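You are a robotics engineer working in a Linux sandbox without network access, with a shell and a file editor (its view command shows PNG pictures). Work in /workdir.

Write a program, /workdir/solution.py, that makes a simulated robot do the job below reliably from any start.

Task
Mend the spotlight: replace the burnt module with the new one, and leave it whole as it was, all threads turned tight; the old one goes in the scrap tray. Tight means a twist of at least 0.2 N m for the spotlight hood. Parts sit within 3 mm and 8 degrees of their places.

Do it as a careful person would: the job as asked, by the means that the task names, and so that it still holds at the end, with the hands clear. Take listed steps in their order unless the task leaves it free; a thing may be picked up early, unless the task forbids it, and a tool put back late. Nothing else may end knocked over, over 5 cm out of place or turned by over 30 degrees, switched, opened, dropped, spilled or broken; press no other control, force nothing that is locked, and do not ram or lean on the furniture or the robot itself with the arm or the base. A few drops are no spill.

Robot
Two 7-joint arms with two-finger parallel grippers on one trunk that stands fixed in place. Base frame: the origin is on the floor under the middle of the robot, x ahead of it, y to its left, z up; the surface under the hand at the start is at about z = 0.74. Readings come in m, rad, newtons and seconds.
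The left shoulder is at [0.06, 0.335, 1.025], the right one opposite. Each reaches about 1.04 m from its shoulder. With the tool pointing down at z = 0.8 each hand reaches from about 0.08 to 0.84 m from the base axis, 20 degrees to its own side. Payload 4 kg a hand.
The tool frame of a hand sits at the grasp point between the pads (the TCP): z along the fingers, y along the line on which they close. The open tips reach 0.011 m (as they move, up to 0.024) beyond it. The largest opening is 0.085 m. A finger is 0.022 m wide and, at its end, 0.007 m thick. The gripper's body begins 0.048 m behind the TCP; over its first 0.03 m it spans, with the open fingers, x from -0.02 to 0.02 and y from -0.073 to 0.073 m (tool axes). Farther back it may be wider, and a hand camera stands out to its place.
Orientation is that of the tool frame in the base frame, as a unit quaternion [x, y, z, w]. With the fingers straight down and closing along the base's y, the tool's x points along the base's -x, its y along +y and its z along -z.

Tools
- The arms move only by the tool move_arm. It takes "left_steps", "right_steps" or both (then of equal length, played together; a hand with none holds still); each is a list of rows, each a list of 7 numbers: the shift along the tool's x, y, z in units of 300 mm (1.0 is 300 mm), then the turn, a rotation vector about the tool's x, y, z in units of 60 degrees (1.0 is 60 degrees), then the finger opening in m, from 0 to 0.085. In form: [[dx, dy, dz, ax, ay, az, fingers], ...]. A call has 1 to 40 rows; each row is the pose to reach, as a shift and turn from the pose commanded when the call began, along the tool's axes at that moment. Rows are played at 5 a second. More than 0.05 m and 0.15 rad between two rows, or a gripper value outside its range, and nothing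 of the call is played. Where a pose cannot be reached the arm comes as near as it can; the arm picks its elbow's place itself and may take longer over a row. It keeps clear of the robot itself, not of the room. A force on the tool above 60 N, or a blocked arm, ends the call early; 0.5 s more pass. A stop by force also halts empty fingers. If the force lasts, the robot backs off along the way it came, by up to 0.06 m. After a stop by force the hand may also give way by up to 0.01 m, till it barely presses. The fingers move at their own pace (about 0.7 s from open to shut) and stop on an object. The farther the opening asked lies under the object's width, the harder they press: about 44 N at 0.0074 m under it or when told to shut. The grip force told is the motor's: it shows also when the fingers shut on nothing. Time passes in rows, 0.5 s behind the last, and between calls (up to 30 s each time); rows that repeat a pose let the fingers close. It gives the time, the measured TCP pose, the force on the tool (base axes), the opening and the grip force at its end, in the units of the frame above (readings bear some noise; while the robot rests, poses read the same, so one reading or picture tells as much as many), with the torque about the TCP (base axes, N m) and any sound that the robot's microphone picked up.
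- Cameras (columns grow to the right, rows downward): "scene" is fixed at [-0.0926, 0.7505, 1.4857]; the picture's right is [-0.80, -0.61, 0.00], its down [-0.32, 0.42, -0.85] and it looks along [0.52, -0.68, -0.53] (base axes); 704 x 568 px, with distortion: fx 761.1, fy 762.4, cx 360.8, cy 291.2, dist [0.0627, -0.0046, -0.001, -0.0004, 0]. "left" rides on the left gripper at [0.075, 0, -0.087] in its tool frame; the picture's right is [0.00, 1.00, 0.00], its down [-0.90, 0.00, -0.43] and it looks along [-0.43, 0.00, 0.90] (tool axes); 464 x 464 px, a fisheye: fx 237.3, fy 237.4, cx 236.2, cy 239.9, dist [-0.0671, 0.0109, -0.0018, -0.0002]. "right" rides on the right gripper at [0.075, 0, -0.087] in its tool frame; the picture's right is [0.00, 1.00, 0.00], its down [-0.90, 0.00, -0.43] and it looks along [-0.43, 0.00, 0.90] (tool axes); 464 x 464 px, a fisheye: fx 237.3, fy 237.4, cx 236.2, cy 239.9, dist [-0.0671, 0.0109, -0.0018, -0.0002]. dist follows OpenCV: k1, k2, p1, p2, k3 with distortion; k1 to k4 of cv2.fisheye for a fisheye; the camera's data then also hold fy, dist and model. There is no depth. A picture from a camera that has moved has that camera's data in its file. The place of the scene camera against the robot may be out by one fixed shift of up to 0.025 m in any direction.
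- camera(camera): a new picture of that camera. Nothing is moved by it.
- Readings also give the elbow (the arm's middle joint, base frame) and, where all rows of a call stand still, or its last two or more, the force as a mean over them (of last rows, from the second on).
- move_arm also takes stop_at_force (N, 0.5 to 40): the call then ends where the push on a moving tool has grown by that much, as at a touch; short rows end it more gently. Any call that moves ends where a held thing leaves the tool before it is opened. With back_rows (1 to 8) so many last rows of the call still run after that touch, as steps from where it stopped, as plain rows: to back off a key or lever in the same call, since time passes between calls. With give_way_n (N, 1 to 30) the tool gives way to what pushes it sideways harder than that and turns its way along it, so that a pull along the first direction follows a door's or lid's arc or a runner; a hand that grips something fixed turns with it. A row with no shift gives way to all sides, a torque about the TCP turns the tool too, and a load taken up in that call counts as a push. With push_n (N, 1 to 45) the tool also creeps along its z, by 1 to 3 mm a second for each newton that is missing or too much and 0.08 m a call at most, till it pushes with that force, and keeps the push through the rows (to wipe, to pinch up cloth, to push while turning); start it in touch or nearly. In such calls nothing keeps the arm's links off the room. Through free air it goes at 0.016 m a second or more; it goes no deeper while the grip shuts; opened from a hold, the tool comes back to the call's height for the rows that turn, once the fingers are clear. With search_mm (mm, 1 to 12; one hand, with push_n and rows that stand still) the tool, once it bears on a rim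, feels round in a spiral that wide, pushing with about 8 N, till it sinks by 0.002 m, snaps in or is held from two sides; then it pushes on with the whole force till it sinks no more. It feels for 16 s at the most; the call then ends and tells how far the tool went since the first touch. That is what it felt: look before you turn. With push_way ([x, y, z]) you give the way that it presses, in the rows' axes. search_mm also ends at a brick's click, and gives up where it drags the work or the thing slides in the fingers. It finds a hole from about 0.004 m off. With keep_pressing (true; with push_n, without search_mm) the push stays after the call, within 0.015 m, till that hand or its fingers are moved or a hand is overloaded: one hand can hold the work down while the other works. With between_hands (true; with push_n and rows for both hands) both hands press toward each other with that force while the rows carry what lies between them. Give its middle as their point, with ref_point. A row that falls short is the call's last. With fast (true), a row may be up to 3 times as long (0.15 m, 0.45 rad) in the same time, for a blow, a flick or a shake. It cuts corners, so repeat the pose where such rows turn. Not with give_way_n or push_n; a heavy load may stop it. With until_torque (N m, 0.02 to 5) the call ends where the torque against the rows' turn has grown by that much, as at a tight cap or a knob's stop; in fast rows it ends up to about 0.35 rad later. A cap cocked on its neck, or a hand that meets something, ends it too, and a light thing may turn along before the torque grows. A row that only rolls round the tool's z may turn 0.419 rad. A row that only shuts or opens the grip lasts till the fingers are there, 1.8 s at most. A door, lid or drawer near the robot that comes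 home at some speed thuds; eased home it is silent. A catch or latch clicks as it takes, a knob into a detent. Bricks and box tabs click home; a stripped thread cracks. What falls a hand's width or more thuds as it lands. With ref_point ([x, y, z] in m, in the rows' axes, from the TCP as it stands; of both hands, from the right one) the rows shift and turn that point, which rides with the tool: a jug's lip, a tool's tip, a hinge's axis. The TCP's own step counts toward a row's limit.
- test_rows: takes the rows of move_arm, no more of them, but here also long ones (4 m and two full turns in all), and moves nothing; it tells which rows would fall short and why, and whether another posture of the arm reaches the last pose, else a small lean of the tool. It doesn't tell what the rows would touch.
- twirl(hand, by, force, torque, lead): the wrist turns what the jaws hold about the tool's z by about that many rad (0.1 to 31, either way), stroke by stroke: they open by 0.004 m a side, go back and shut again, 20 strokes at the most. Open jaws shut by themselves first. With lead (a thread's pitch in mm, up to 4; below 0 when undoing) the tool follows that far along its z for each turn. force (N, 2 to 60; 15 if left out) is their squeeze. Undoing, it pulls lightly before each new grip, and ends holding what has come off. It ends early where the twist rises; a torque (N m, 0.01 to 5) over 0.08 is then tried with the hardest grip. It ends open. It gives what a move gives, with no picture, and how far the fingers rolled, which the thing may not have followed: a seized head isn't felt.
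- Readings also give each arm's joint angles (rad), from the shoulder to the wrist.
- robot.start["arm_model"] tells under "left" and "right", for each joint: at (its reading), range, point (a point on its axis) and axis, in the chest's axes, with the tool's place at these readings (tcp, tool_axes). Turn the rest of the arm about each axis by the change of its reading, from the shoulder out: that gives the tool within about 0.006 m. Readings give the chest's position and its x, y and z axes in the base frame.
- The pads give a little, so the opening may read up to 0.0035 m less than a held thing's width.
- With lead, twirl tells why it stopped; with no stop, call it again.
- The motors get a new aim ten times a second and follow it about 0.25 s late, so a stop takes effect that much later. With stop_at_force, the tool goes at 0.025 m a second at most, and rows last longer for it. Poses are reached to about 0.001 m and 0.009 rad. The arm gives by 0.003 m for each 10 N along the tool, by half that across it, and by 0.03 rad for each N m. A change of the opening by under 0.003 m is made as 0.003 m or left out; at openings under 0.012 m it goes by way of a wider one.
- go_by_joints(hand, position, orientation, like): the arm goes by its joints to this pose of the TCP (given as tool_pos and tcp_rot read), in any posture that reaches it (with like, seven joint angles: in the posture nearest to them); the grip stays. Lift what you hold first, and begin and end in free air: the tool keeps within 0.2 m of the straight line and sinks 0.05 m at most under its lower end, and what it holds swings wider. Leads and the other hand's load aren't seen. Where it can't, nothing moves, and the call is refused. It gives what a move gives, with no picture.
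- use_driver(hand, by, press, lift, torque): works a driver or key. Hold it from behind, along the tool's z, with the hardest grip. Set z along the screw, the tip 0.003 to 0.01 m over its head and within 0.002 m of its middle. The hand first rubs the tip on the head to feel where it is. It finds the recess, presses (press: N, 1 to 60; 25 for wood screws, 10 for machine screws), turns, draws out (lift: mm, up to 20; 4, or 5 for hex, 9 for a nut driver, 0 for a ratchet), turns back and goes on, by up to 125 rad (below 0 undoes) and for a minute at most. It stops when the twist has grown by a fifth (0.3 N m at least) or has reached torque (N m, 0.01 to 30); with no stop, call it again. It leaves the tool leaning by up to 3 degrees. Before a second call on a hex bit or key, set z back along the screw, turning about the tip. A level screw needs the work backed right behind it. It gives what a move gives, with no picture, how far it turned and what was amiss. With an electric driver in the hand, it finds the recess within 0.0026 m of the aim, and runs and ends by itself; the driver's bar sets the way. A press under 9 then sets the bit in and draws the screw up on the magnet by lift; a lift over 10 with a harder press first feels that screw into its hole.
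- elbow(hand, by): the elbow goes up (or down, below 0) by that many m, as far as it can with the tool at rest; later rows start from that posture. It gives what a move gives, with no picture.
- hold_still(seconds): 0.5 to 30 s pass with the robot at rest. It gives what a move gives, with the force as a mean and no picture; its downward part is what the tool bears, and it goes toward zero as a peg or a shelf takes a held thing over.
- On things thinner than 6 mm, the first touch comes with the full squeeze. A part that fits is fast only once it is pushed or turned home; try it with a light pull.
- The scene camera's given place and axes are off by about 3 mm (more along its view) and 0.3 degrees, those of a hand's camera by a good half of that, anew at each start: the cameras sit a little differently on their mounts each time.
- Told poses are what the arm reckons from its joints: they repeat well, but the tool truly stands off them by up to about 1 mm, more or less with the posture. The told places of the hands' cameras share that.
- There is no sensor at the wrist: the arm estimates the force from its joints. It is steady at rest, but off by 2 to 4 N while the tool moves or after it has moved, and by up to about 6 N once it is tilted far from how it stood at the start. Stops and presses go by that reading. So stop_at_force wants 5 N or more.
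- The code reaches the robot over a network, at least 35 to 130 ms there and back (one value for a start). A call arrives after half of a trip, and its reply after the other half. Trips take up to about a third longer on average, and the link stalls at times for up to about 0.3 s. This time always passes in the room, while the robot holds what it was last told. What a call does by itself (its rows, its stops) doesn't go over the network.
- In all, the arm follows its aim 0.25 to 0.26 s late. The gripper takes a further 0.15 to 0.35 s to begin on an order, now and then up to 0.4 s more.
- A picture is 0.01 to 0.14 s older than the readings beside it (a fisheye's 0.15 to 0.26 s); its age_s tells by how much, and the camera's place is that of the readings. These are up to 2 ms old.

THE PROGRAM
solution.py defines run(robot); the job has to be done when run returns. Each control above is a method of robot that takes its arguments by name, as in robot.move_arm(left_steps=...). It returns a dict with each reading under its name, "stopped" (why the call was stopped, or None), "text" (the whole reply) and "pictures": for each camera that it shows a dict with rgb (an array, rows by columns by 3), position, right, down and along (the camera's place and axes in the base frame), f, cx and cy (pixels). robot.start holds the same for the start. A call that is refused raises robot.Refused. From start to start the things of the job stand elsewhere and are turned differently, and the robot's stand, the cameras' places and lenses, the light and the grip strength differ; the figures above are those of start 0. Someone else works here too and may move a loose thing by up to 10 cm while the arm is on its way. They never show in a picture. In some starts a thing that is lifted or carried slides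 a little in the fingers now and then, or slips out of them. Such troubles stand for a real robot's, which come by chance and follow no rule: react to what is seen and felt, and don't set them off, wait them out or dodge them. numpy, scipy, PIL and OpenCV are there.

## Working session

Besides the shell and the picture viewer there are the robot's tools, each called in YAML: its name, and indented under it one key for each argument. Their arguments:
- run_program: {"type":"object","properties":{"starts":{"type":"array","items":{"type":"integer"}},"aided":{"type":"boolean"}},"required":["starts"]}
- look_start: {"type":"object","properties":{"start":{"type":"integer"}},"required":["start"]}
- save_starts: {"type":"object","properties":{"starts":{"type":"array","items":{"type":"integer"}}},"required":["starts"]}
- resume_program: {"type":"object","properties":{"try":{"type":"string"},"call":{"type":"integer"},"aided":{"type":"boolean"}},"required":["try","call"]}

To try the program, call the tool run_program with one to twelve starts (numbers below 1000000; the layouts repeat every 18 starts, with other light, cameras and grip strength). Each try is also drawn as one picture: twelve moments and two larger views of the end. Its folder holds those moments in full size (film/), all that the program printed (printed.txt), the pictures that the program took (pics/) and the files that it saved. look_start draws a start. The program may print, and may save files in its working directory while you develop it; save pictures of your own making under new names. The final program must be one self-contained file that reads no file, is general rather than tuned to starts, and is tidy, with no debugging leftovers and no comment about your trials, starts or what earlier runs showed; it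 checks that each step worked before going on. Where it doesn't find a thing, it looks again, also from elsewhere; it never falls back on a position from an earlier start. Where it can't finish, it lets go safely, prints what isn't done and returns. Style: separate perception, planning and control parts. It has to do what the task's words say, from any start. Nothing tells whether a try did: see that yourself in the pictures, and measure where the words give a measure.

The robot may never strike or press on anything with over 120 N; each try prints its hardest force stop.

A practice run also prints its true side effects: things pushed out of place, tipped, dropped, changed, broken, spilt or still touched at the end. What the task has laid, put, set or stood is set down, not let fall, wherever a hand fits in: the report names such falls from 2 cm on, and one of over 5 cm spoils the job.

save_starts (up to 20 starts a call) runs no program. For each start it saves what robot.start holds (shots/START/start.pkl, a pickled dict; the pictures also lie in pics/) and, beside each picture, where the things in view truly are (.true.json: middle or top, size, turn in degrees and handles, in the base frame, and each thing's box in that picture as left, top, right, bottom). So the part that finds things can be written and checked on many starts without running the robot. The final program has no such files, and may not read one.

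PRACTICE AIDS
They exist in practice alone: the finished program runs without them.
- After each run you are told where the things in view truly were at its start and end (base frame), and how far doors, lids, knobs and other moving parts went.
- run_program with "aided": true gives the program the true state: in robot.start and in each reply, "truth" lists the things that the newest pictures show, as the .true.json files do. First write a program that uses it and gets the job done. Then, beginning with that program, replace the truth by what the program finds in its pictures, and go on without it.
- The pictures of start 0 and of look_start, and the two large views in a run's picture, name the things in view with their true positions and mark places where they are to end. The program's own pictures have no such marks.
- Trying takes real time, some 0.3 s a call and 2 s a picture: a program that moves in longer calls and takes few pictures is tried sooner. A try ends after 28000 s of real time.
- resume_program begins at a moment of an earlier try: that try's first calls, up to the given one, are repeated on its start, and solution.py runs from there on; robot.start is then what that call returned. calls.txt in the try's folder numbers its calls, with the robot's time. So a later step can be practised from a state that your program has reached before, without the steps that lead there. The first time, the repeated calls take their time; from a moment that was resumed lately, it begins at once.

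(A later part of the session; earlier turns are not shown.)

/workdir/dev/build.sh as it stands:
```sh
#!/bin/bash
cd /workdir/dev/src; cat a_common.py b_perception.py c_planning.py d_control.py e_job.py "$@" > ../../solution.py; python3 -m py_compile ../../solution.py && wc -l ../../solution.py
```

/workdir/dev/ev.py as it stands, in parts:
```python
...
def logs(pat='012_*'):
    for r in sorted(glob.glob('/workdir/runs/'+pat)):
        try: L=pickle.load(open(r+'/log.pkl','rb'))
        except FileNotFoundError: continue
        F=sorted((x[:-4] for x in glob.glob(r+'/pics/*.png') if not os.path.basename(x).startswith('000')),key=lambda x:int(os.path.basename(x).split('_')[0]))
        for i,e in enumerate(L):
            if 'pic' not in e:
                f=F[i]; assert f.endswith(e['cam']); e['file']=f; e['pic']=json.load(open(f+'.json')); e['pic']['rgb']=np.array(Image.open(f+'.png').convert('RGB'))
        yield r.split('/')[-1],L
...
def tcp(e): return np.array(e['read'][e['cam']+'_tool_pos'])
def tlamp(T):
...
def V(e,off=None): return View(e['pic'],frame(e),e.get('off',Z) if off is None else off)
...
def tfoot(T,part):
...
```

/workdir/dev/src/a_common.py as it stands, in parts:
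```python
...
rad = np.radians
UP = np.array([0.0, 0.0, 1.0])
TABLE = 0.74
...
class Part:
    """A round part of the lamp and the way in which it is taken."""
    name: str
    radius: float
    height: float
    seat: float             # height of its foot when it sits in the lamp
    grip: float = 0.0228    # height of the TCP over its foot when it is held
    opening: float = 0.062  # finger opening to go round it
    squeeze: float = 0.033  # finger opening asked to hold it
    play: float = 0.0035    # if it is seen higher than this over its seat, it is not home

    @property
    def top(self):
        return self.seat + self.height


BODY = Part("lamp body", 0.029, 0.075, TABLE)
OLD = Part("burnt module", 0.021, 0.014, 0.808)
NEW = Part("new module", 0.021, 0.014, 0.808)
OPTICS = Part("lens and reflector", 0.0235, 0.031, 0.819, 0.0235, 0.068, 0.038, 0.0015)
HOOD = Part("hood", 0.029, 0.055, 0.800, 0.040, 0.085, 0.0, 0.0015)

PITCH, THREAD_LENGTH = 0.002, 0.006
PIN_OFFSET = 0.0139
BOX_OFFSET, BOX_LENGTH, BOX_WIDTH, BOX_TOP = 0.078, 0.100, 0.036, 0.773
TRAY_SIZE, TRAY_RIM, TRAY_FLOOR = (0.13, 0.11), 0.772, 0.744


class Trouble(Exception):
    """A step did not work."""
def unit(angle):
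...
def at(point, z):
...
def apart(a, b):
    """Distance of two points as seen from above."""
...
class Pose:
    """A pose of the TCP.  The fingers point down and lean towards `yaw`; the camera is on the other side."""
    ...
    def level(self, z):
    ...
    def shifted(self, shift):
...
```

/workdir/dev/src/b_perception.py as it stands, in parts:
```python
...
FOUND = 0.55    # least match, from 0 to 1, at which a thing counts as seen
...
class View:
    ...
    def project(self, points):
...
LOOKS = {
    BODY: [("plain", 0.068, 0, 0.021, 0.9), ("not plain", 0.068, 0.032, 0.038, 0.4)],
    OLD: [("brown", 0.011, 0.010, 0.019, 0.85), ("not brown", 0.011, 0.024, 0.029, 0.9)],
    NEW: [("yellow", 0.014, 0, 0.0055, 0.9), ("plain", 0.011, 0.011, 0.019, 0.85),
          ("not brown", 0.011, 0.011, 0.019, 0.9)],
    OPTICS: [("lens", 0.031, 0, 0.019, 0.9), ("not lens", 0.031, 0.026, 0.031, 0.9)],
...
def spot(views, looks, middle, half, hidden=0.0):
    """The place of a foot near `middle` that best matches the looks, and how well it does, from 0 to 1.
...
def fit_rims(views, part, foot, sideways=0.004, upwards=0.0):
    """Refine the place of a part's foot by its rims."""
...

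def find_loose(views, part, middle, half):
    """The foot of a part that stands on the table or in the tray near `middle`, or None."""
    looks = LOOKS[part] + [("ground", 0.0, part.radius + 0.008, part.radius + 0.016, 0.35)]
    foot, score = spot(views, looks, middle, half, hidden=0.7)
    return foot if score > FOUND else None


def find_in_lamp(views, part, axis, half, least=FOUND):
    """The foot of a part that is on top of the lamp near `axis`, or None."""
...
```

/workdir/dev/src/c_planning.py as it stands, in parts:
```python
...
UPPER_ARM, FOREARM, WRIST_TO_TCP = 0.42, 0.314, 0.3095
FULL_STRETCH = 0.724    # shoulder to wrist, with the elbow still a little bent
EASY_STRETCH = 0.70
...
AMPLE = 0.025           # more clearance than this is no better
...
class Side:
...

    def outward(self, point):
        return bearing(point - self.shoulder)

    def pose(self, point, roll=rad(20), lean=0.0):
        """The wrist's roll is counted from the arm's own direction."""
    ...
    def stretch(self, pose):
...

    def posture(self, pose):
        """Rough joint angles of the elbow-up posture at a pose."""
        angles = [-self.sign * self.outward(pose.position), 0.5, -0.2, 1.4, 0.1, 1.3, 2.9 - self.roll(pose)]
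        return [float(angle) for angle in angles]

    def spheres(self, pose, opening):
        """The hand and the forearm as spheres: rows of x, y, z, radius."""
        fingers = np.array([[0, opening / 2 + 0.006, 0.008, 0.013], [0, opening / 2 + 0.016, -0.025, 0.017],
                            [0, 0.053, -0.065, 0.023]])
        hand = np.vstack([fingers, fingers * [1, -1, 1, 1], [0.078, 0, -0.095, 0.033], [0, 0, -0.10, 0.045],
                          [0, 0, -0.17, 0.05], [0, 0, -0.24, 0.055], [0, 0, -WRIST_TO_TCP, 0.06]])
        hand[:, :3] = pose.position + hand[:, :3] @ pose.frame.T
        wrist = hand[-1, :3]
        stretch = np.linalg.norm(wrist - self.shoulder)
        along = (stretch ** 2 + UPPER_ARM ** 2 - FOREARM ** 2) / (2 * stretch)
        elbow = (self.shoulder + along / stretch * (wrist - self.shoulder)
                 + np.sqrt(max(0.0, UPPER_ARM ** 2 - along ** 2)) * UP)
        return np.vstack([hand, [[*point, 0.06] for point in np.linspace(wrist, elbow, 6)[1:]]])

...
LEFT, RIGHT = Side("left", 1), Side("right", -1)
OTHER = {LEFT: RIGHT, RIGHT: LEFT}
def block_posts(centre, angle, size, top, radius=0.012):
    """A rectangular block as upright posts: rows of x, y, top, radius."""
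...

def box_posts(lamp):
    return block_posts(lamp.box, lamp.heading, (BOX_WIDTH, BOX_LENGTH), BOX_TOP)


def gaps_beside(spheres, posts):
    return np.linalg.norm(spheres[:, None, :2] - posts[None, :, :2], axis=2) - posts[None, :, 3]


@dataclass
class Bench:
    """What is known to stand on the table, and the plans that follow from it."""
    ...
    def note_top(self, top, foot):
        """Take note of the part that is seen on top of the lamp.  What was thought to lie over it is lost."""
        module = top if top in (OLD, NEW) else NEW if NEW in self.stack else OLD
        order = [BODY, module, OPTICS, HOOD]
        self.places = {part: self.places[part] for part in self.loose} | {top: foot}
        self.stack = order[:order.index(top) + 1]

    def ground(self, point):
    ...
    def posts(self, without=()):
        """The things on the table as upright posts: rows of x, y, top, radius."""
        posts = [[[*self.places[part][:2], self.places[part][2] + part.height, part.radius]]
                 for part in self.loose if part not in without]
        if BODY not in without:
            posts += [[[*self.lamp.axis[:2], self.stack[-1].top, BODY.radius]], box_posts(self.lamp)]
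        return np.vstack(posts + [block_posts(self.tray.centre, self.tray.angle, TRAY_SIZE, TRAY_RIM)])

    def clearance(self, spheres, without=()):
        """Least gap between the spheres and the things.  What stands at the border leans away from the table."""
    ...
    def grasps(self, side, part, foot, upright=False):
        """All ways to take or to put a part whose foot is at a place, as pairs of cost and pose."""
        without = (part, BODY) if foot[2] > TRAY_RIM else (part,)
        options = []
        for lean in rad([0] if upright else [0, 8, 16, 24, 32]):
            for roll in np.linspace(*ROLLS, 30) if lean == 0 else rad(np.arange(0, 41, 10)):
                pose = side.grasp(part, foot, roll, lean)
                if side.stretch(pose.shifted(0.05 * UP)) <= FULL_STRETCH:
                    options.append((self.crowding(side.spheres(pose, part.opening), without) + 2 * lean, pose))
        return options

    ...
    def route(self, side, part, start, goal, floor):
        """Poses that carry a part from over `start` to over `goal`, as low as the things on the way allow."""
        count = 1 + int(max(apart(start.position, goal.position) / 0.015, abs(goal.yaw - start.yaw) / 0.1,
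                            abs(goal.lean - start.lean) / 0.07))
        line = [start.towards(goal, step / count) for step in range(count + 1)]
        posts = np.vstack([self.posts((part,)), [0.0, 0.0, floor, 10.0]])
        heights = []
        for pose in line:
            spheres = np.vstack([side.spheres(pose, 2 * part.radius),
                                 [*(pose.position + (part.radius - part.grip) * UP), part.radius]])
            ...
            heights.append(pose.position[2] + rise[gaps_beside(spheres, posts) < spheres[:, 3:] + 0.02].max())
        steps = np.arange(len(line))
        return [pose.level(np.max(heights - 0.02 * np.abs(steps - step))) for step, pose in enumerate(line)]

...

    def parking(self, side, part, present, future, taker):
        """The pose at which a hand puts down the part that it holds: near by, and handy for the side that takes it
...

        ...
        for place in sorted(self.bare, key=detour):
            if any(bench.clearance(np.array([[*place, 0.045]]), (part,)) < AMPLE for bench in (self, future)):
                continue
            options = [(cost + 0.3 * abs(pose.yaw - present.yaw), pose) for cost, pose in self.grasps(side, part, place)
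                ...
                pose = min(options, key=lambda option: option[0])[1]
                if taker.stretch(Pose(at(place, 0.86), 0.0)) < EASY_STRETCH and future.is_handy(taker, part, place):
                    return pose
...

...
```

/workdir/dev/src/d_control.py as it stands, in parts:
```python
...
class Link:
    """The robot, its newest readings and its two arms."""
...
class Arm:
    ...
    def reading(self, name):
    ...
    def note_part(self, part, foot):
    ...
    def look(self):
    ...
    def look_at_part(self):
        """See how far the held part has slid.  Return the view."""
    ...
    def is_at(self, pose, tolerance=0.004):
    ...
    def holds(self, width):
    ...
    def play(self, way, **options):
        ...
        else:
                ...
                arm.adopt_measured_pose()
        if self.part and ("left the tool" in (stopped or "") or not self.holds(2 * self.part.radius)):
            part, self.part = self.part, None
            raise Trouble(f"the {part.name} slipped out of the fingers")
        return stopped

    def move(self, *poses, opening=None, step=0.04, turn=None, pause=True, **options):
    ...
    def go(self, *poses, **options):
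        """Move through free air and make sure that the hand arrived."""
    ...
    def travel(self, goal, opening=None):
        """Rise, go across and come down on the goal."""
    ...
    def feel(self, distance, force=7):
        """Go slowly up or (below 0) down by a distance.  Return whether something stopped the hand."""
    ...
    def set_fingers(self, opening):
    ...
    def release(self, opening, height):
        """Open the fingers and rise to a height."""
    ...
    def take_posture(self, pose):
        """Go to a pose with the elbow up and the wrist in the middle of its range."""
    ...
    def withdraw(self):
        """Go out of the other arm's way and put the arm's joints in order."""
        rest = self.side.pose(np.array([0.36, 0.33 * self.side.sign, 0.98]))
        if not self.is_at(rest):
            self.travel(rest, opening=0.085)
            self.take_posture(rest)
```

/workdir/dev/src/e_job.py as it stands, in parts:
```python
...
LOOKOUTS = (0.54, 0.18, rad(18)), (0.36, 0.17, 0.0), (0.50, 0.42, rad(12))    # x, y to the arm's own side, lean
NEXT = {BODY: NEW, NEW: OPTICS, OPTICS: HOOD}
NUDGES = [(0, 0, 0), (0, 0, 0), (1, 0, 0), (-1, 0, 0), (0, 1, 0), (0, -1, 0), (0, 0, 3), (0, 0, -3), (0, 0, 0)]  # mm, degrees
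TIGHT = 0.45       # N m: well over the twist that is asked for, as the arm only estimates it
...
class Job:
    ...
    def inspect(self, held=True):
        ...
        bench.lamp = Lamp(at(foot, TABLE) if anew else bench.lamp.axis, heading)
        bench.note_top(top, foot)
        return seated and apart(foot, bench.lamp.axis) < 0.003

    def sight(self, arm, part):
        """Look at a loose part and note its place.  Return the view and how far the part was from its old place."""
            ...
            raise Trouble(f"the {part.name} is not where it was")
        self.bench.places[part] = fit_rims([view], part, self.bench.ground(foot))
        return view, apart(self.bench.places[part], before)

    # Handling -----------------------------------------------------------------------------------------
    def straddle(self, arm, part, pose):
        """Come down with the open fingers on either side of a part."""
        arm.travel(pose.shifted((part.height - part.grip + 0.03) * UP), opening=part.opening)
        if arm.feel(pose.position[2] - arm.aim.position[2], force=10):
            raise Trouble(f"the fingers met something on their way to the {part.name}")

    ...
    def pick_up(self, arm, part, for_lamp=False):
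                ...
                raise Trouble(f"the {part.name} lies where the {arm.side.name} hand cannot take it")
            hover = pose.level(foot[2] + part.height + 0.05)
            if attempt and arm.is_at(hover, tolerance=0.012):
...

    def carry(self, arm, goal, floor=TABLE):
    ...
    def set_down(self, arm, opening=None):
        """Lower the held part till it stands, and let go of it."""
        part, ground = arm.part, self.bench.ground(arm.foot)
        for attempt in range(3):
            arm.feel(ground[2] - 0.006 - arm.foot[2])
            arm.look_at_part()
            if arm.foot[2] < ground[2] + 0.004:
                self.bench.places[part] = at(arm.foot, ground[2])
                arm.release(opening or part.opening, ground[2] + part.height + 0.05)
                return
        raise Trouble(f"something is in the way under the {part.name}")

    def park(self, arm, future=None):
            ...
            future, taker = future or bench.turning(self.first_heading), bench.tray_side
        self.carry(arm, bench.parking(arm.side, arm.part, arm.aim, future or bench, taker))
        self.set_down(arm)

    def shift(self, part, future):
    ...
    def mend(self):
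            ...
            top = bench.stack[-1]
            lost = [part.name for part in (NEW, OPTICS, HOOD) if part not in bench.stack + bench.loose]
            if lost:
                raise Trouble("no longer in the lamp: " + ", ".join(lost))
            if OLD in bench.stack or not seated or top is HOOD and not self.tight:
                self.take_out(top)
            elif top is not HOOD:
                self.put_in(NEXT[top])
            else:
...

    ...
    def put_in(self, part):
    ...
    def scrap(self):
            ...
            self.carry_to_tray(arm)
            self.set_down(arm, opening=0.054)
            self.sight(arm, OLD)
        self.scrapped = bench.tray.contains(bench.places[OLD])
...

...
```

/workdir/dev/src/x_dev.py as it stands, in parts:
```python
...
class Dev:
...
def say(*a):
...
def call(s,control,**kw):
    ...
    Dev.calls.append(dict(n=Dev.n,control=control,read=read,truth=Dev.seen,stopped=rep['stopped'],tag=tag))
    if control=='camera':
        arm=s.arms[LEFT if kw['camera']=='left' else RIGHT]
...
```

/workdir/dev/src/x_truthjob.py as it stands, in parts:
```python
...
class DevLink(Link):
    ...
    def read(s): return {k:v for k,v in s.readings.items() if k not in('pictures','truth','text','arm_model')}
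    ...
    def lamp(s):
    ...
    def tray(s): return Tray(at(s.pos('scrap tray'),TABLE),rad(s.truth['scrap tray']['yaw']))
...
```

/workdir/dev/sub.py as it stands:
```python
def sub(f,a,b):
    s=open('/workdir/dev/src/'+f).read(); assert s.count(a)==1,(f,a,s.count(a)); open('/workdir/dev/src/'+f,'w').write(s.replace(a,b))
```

View /tmp/a.png

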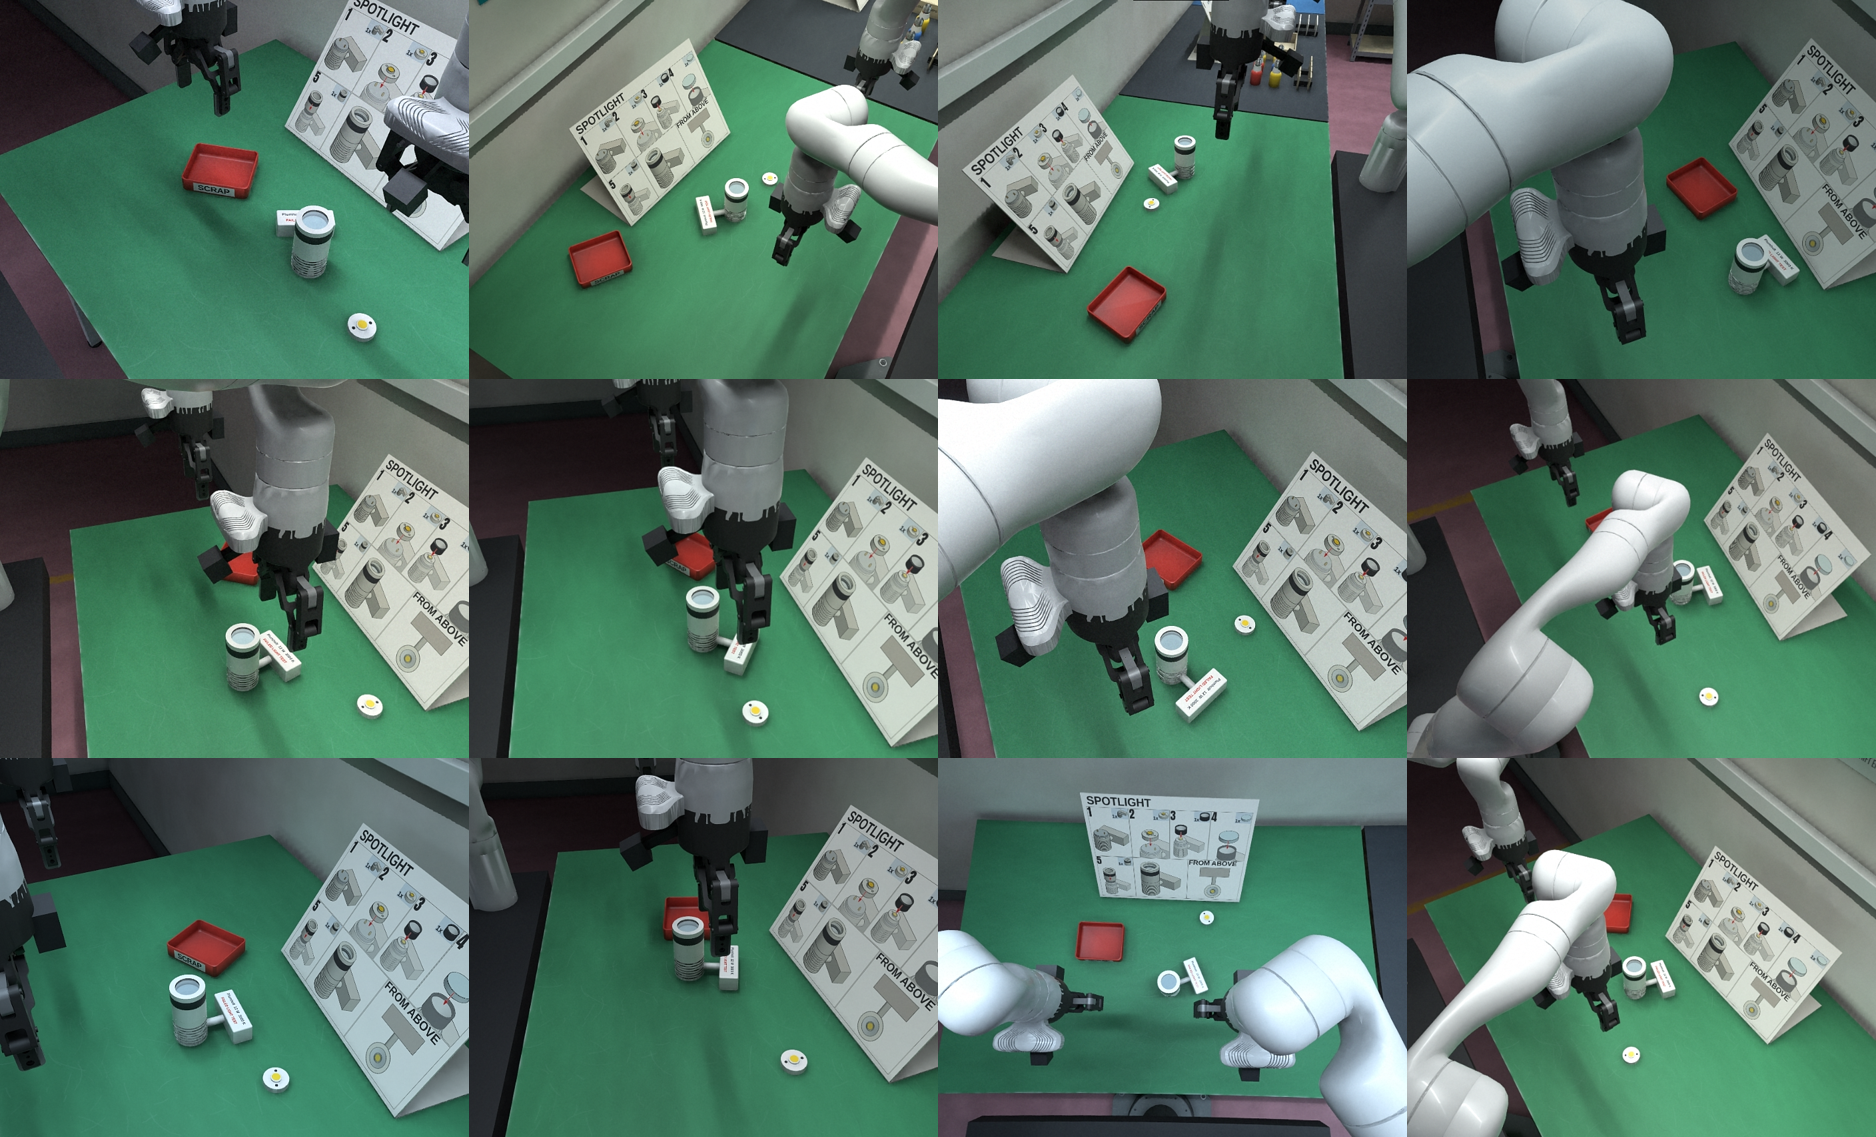

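```bash
cd /workdir; cat > /tmp/t3.py <<'E'
exec(open('/workdir/dev/ev.py').read())
from PIL import ImageDraw
ims=[]
for r,L in logs('014_start14'):
    for e in L:
        if e['n'] in (104,106,108,139,141,150,152,155,176,178,181,183):
            v=V(e)
            for p in ([0.53,0.063,0.764],[0.6,0.045,0.746]):
                u=v.project(np.array(p)); d=np.linalg.norm(v.position-p); h=237*0.042/d
                if 0<u[0]<464 and 0<u[1]<464:
                    m=Image.fromarray((255*(e['pic']['rgb']/255)**0.7).astype(np.uint8)).crop((u[0]-h,u[1]-h,u[0]+h,u[1]+h)).resize((230,230),Image.LANCZOS); ImageDraw.Draw(m).text((2,2),str(e['n']),fill='yellow'); ims.append(m)
W=Image.new('RGB',(230*8,230*3+420))
for i,m in enumerate(ims[:24]): W.paste(m,(230*(i%8),230*(i//8)))
W.paste(Image.open('runs/014_start4/pics/000_scene.png').convert('RGB').crop((100,220,450,540)).resize((460,420),Image.LANCZOS),(0,690))
W.paste(Image.open('runs/014_start8/pics/000_scene.png').convert('RGB').crop((440,100,704,340)).resize((460,420),Image.LANCZOS),(470,690))
W.paste(Image.open('runs/014_start14/pics/000_scene.png').convert('RGB').crop((200,10,500,230)).resize((572,420),Image.LANCZOS),(940,690))
W.save('/tmp/a.png')
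E
python3 /tmp/t3.py
```

```text
(no output)
```

View /tmp/a.png

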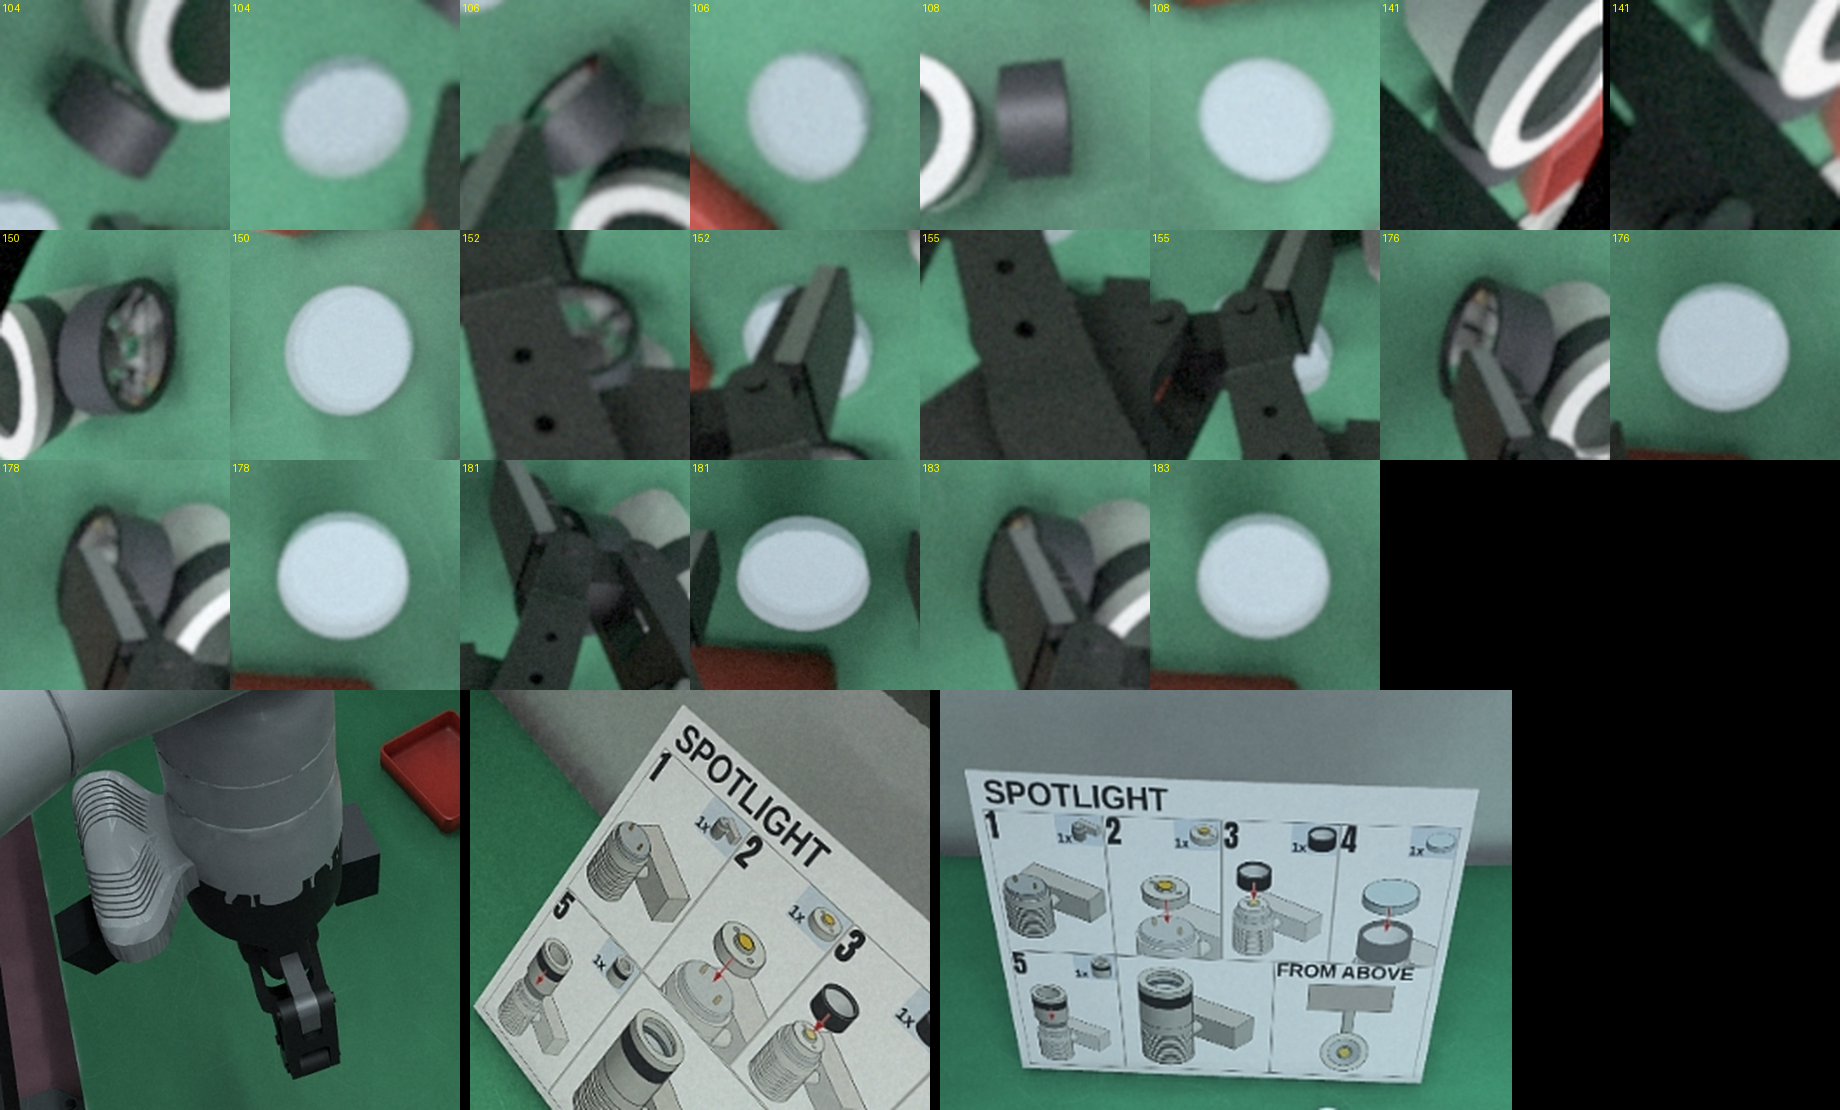

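```bash
cd /workdir; cp -r dev/src dev/old/src014; python3 - <<'E'
exec(open('dev/sub.py').read())
sub('a_common.py','''HOOD = Part(''','''REFLECTOR = replace(OPTICS, name="reflector", height=0.022)
LENS = replace(OPTICS, name="lens", height=0.013, seat=0.837, grip=0.0255)
HOOD = Part(''')
# planning
sub('c_planning.py','''    def outward(self, point):''','''    @property
    def rest(self):
        return self.pose(np.array([0.35, 0.46 * self.sign, 0.98]))

    def outward(self, point):''')
sub('c_planning.py','''    def posture(self, pose):''','''    def reaches(self, pose, stretch=FULL_STRETCH):
        """Whether the arm gets to a pose while the other one rests."""
        return self.stretch(pose) <= stretch and apart(pose.position, OTHER[self].rest.position) > 0.25

    def posture(self, pose):''')
sub('c_planning.py','''[0.078, 0, -0.095, 0.033], [0, 0, -0.10, 0.045],
                          [0, 0, -0.17, 0.05], [0, 0, -0.24, 0.055], [0, 0, -WRIST_TO_TCP, 0.06]])''','''[0.078, 0, -0.095, 0.033], [-0.05, 0, -0.13, 0.022],
                          [0, 0, -0.10, 0.045], [0, 0, -0.17, 0.05], [0, 0, -0.24, 0.055], [0, 0, -WRIST_TO_TCP, 0.06]])''')
sub('c_planning.py','if side.stretch(pose.shifted(0.05 * UP)) <= FULL_STRETCH:','if side.reaches(pose.shifted(0.05 * UP)):')
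sub('c_planning.py','if taker.stretch(Pose(at(place, 0.86), 0.0)) < EASY_STRETCH and','if taker.reaches(Pose(at(place, 0.86), 0.0), EASY_STRETCH) and')
sub('c_planning.py','''def box_posts(lamp):
    return block_posts(lamp.box, lamp.heading, (BOX_WIDTH, BOX_LENGTH), BOX_TOP)
''','''def box_posts(lamp):
    return block_posts(lamp.box, lamp.heading, (BOX_WIDTH, BOX_LENGTH), BOX_TOP)


def tray_posts(tray):
    return np.vstack([block_posts(tray.centre + sign * (across / 2 - 0.004) * unit(angle), angle, (0.008, along),
                                  TRAY_RIM, 0.004)
                      for angle, (across, along) in ((tray.angle, TRAY_SIZE), (tray.angle + np.pi / 2, TRAY_SIZE[::-1]))
                      for sign in (-1, 1)])
''')
sub('c_planning.py','[block_posts(self.tray.centre, self.tray.angle, TRAY_SIZE, TRAY_RIM)])','[tray_posts(self.tray)])')
sub('c_planning.py','''    @property
    def tray_side(self):''','''    @property
    def missing(self):
        present = self.stack + self.loose
        present += [REFLECTOR, LENS] * (OPTICS in present)
        return [part for part in (OLD, NEW, REFLECTOR, LENS, HOOD) if part not in present]

    @property
    def next_part(self):
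        options = {BODY: [NEW], NEW: [OPTICS, REFLECTOR], REFLECTOR: [LENS], OPTICS: [HOOD]}[self.stack[-1]]
        return next(part for part in options if part in self.loose)

    @property
    def ceiling(self):
        """The height over which no loose part is met, wherever it may have been moved."""
        return max([TABLE] + [self.places[part][2] + part.height for part in self.loose])

    @property
    def tray_side(self):''')
sub('c_planning.py','''        order = [BODY, module, OPTICS, HOOD]
        self.places = {part: self.places[part] for part in self.loose} | {top: foot}
        self.stack = order[:order.index(top) + 1]
''','''        self.places = {part: self.places[part] for part in self.loose} | {top: foot}
        self.stack = {BODY: [], module: [BODY], HOOD: [BODY, module, OPTICS]}.get(top, [BODY, module]) + [top]
''')
sub('c_planning.py','''        posts = np.vstack([self.posts((part,)), [0.0, 0.0, floor, 10.0]])
        heights = []
''','''        posts = np.vstack([self.posts((part,)), [0.0, 0.0, max(floor, self.ceiling), 10.0]])
        heights = []
''')
sub('c_planning.py','''        steps = np.arange(len(line))
''','''        heights[0] = max(heights[0], start.position[2])
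        steps = np.arange(len(line))
''')
sub('c_planning.py','''    def parking(self, side, part, present, future, taker):''','''    def has_room(self, place):
        return self.clearance(np.array([[*at(place, TABLE), 0.045]])) >= AMPLE

    def rule_out(self, place):
        self.bare = self.bare[np.linalg.norm(self.bare - at(place, TABLE), axis=1) > 0.09]

    def parking(self, side, part, present, future, taker):''')
sub('c_planning.py','''            if any(bench.clearance(np.array([[*place, 0.045]]), (part,)) < AMPLE for bench in (self, future)):
''','''            if not (self.has_room(place) and future.has_room(place)):
''')
# control
sub('d_control.py','''        rest = self.side.pose(np.array([0.36, 0.33 * self.side.sign, 0.98]))
        if not self.is_at(rest):
            self.travel(rest, opening=0.085)
            self.take_posture(rest)
''','''        if not self.is_at(self.side.rest):
            self.travel(self.side.rest, opening=0.085)
            self.take_posture(self.side.rest)
''')
sub('d_control.py','''        if self.part and ("left the tool" in (stopped or "") or not self.holds(2 * self.part.radius)):
            part, self.part = self.part, None
            raise Trouble(f"the {part.name} slipped out of the fingers")
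        return stopped
''','''        if self.part and ("left the tool" in (stopped or "") or self.width < 2 * self.part.radius - 0.005):
            self.note_slip()
        return stopped

    def note_slip(self):
        """Feel what is left in the fingers: the lens may stay there when the reflector falls."""
        part, foot, self.part = self.part, self.foot, None
        self.set_fingers(part.squeeze)
        if self.holds(2 * part.radius):
            left = LENS if part is OPTICS else part
            self.note_part(left, foot + (left.seat - part.seat) * UP)
        raise Trouble(f"the {part.name} slipped in the fingers")
''')
# perception
sub('b_perception.py','''def find_loose(views, part, middle, half):''','''def find_loose(views, part, middle, half, least=FOUND):''')
sub('b_perception.py','''hidden=0.7)
    return foot if score > FOUND else None


def find_in_lamp''','''hidden=0.7)
    return foot if score > least else None


def find_in_lamp''')
E
cat > /tmp/t4.py <<'E'
exec(open('/workdir/dev/ev.py').read())
st=collections.defaultdict(list)
for r,L in logs('01[34]_*'):
    if r=='014_start14': L=[e for e in L if e['n']<93]
    for e in L:
        T=e['known']; v=None
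        tag=e['tag'].split('/')[-1]
        if tag=='survey': continue
        for p in (OLD,NEW,OPTICS,HOOD):
            try: t=tfoot(T,p)
            except KeyError: continue
            if t[2]>0.7415 or (apart(t,tcp(e))<0.01 and tcp(e)[2]<0.79): continue
            v=v or V(e); looks=LOOKS[p]+[("ground",0.0,p.radius+0.008,p.radius+0.016,0.35)]
            t=at(t,TABLE)
            near=spot([v],looks,t,0.012)[1]
            f,s=spot([v],looks,t,0.2)
            st[p.name].append((near,s,apart(f,t),r,e['n'],tag,apart(f,tlamp(T).axis)))
pickle.dump(dict(st),open('/tmp/st.pkl','wb'))
for k,S in st.items():
    a=np.array([s[:3] for s in S]); print(k,len(S),'seen>.55 %.2f >.8 %.2f'%((a[:,0]>.55).mean(),(a[:,0]>.8).mean()),'err95 %.4f'%np.percentile(a[(a[:,1]>.8)&(a[:,2]<0.02),2],99))
    for s in sorted([s for s in S if s[2]>0.015 and s[1]>0.5],key=lambda s:-s[1])[:8]: print('   false',np.round(s[:3],3),s[3:6],'from lamp %.3f'%s[6])
E
python3 /tmp/t4.py
```

```text
new module 351 seen>.55 0.88 >.8 0.82 err95 0.0045
   false [0.572 1.    0.021] ('014_start3', 8, 'sight') from lamp 0.243
hood 438 seen>.55 0.61 >.8 0.44 err95 0.0040
   false [0.643 0.757 0.1  ] ('013_start0', 133, 'look_at_part') from lamp 0.016
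   false [0.599 0.737 0.204] ('014_start1', 141, 'look_at_part') from lamp 0.012
   false [0.639 0.736 0.092] ('014_start3', 147, 'look_at_part') from lamp 0.013
   false [0.634 0.707 0.099] ('014_start10', 152, 'look_at_part') from lamp 0.017
   false [0.068 0.704 0.117] ('014_start13', 158, 'look_at_part') from lamp 0.015
   false [0.638 0.704 0.1  ] ('014_start5', 140, 'look_at_part') from lamp 0.016
   false [0.587 0.704 0.199] ('014_start14', 78, 'circle_lamp') from lamp 0.148
   false [0.434 0.7   0.201] ('014_start1', 144, 'look_at_part') from lamp 0.006
lens and reflector 251 seen>.55 0.78 >.8 0.74 err95 0.0121
   false [0.867 0.911 0.018] ('014_start7', 112, 'sight') from lamp 0.089
burnt module 469 seen>.55 0.74 >.8 0.69 err95 0.0080
   false [0.026 0.694 0.201] ('013_start6', 172, 'pick_up') from lamp 0.224
   false [0.025 0.665 0.201] ('013_start6', 170, 'sight') from lamp 0.224
   false [0.636 0.659 0.015] ('014_start5', 110, 'sight') from lamp 0.176
   false [0.    0.513 0.256] ('013_start6', 152, 'pick_up') from lamp 0.243
```

```bash
cd /workdir; python3 - <<'E'
exec(open('dev/sub.py').read())
sub('e_job.py','''NEXT = {BODY: NEW, NEW: OPTICS, OPTICS: HOOD}
''','')
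sub('e_job.py','''        bench.note_top(top, foot)
''','''        bench.note_top(top, foot)
        self.track(views)
''')
sub('e_job.py','''    def sight(self, arm, part):''','''    def track(self, views):
        """Take note of the loose parts that the views show in a new place."""
        bench = self.bench
        for part in bench.loose:
            if find_loose(views, part, bench.places[part], 0.012) is None:
                foot = find_loose(views, part, bench.places[part], 0.12, least=0.75)
                if foot is not None and apart(foot, bench.lamp.axis) > BODY.radius + part.radius:
                    bench.places[part] = bench.ground(foot)

    def sight(self, arm, part):''')
sub('e_job.py','''        self.bench.places[part] = fit_rims([view], part, self.bench.ground(foot))
''','''        self.bench.places[part] = fit_rims([view], part, self.bench.ground(foot))
        self.track([view])
''')
sub('e_job.py','''        arm.travel(pose.shifted((part.height - part.grip + 0.03) * UP), opening=part.opening)
''','''        top = max(pose.position[2] - part.grip + part.height, self.bench.ceiling)
        arm.travel(pose.level(top + 0.03), opening=part.opening)
''')
sub('e_job.py','hover = pose.level(foot[2] + part.height + 0.05)','hover = pose.level(max(foot[2] + part.height + 0.05, bench.ceiling + 0.03))')
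sub('e_job.py','''        """Lower the held part till it stands, and let go of it."""
        part, ground = arm.part, self.bench.ground(arm.foot)
        for attempt in range(3):
            arm.feel(ground[2] - 0.006 - arm.foot[2])
            arm.look_at_part()
            if arm.foot[2] < ground[2] + 0.004:
                self.bench.places[part] = at(arm.foot, ground[2])
                arm.release(opening or part.opening, ground[2] + part.height + 0.05)
                return
        raise Trouble(f"something is in the way under the {part.name}")
''','''        """Lower the held part till it stands, and let go of it.  Return whether nothing was in the way."""
        part, ground = arm.part, self.bench.ground(arm.foot)
        for attempt in range(2):
            arm.feel(ground[2] - 0.006 - arm.foot[2])
            arm.look_at_part()
            if arm.foot[2] < ground[2] + 0.004:
                self.bench.places[part] = at(arm.foot, ground[2])
                arm.release(opening or part.opening, self.bench.ceiling + 0.05)
                return True
        return False
''')
sub('e_job.py','''        self.carry(arm, bench.parking(arm.side, arm.part, arm.aim, future or bench, taker))
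        self.set_down(arm)
''','''        self.track([arm.look()])
        for attempt in range(4):
            self.carry(arm, bench.parking(arm.side, arm.part, arm.aim, future or bench, taker))
            self.track([arm.look()])
            if bench.has_room(arm.foot) and self.set_down(arm):
                return
            bench.rule_out(arm.foot)
        raise Trouble(f"something was in the way wherever the {arm.part.name} was to go")
''')
sub('c_planning.py','''    def has_room(self, place):
        return self.clearance(np.array([[*at(place, TABLE), 0.045]])) >= AMPLE
''','''    def has_room(self, place, radius=0.07):
        return self.clearance(np.array([[*at(place, TABLE), radius]])) > 0
''')
sub('e_job.py','if bench.has_room(arm.foot) and','if bench.has_room(arm.foot, 0.055) and')
sub('e_job.py','''            lost = [part.name for part in (NEW, OPTICS, HOOD) if part not in bench.stack + bench.loose]
            if lost:
                raise Trouble("no longer in the lamp: " + ", ".join(lost))
''','''            if set(bench.missing) - {OLD}:
                raise Trouble("no longer in the lamp: " + ", ".join(part.name for part in bench.missing))
''')
sub('e_job.py','self.put_in(NEXT[top])','self.put_in(bench.next_part)')
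sub('e_job.py','''            self.set_down(arm, opening=0.054)
''','''            if not self.set_down(arm, opening=0.054):
                raise Trouble("something is in the way in the tray")
''')
E
cat > dev/src/x_tip.py <<'E'

def truth_pose(name):
    t=Dev.known[name]; return t
def run(robot):
    Dev.out=open('dev.txt','w')
    try:
        link=Link(robot); A=link.arms[LEFT]; Dev.link=link
        A.look()
        say([ (n,t) for n,t in Dev.known.items() if n in('reflector','spotlight lens')])
        for side in (LEFT,RIGHT):
          A=link.arms[side]
          for place in ([0.42,0.25],[0.40,0.10],[0.55,0.33]):
            p=np.array([place[0],place[1]*side.sign,0.86])
            for roll in (100,):
                A.travel(side.pose(p,rad(roll)))
                try:
                    A.go(side.pose(p,rad(roll),rad(-65)))
                    say(side.name,place,roll,A.reading('joint angles'),A.reading('elbow'),A.reading('wrist_force'))
                    st=A.feel(-0.11,force=8)
                    say('  low',st,A.position,A.reading('joint angles'),A.reading('wrist_force'))
                    if place[0]==0.42: link.call('camera',camera='scene'); A.look()
                    A.go(side.pose(p,rad(roll),rad(-65)))
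                    A.go(side.pose(p,rad(roll),0))
                except Trouble as t: say('T',t)
          A.withdraw(); say(A.reading('joint angles'))
    except Exception: traceback.print_exc(file=Dev.out); print('CRASH',traceback.format_exc()[-400:])
    finally: pickle.dump(Dev.log,open('log.pkl','wb')); pickle.dump(Dev.calls,open('calls.pkl','wb'))
E
sed -i "s/if control=='camera':/if control=='camera' and kw['camera']!='scene':/" dev/src/x_dev.py
sed -i "s/if not os.path.basename(x).startswith('000')/if not os.path.basename(x).startswith('000') and 'scene' not in x/" dev/ev.py dev/show.py
dev/build.sh x_dev.py x_tip.py; tail -3 runs/014_start14/calls.txt
```

```text
1477 ../../solution.py
541 1009.5 s move_arm
542 1014.8 s move_arm
543 1016.0 s go_by_joints
```

run_program:
  starts: [10]
  aided: true

```text
start 10: the program ran to its end; ended at 119 s after 39 calls; force stops 0; side effects: none; picture: runs/015_start10/film.png
truly, at the start (base frame, m): spotlight body middle [0.682, 0.033, 0.777], turned -93.0 degrees; module middle [0.737, -0.116, 0.747], turned -115.0 degrees; spotlight lens middle [0.649, 0.034, 0.844], turned -93.0 degrees; spotlight hood middle [0.649, 0.034, 0.827], turned -93.0 degrees; scrap tray top [0.757, 0.233, 0.744], turned -60.0 degrees; scrap tray middle [0.757, 0.233, 0.756], turned -60.0 degrees
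truly, at the end (base frame, m): spotlight body middle [0.682, 0.033, 0.777], turned -93.0 degrees; module middle [0.737, -0.116, 0.747], turned -115.0 degrees; spotlight lens middle [0.649, 0.034, 0.844], turned -93.0 degrees; spotlight hood middle [0.649, 0.034, 0.827], turned -93.0 degrees; scrap tray top [0.757, 0.233, 0.744], turned -60.0 degrees; yellow lamp middle [0.54, -0.77, 0.792], turned -90.0 degrees
```

```bash
cd /workdir; cut -c1-250 runs/015_start10/dev.txt; ls runs/015_start10/pics
```

```text
   0 #1    [('spotlight lens', {'name': 'spotlight lens', 'centre': [0.649, 0.034, 0.844], 'size': [0.047, 0.047, 0.012], 'yaw': -93.0, 'tilt': 0, 'foot_top_z': [0.837, 0.85]})]
   6 #3    left [0.42, 0.25] 100 [-0.892  1.014 -0.607  1.915 -0.567  0.993  2.489] [0.2781 0.611  1.25  ] [-3.   1.1 -1.5]
  14 #4      low True [0.4201 0.2495 0.7545] [-0.86   1.264 -0.541  1.845 -0.515  0.867  2.608] [-2.7 -1.6  0.9]
  24 #10   left [0.4, 0.1] 100 [-0.539  1.115 -0.785  1.801 -0.412  0.946  2.272] [0.379  0.5289 1.214 ] [-1.4 -2.  -2.5]
  33 #11     low True [0.4002 0.0993 0.7546] [-0.497  1.34  -0.698  1.731 -0.346  0.852  2.382] [-2.9 -0.7 -0.3]
  42 #15   left [0.55, 0.33] 100 [-0.894  1.101 -0.59   1.557 -0.599  1.103  2.314] [0.289  0.6252 1.2192] [-3.3 -2.2 -2. ]
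  51 #16     low True [0.5513 0.3291 0.7546] [-0.864  1.316 -0.539  1.482 -0.565  1.03   2.429] [-2.5 -0.4 -0.2]
  59 #20   [-0.986  0.145 -0.634  1.962  0.101  1.065  2.7  ]
  65 #22   right [0.42, 0.25] 100 [-0.855  0.986 -0.543  1.918 -0.618  1.023  2.545] [ 0.2843 -0.5971  1.2602] [-0.3  0.5  0.1]
  74 #23     low True [ 0.4201 -0.2499  0.7547] [-0.817  1.237 -0.475  1.847 -0.59   0.902  2.676] [0.2 0.  1.9]
  83 #29   right [0.4, 0.1] 100 [-0.449  1.042 -0.614  1.806 -0.581  1.018  2.426] [ 0.3831 -0.4917  1.24  ] [-1.5  0.4  0.9]
  92 #30     low True [ 0.4007 -0.1001  0.7547] [-0.417  1.279 -0.55   1.733 -0.536  0.916  2.545] [-0.3 -0.3  0.6]
 102 #34   right [0.55, 0.33] 100 [-0.801  1.054 -0.417  1.555 -0.738  1.187  2.409] [ 0.309  -0.596   1.2348] [ 1.7 -0.1  0.9]
 110 #35     low True [ 0.5507 -0.33    0.7545] [-0.787  1.271 -0.391  1.491 -0.719  1.1    2.536] [-0.1 -0.1  3.5]
 119 #39   [-0.942  0.145 -0.585  1.96   0.093  1.066  2.704]
000_left.json
000_left.png
000_right.json
000_right.png
000_scene.json
000_scene.png
001_left.json
001_left.png
007_scene.json
007_scene.png
008_left.json
008_left.png
033_scene.json
033_scene.png
034_right.json
034_right.png
```

View /workdir/runs/015_start10/film.png

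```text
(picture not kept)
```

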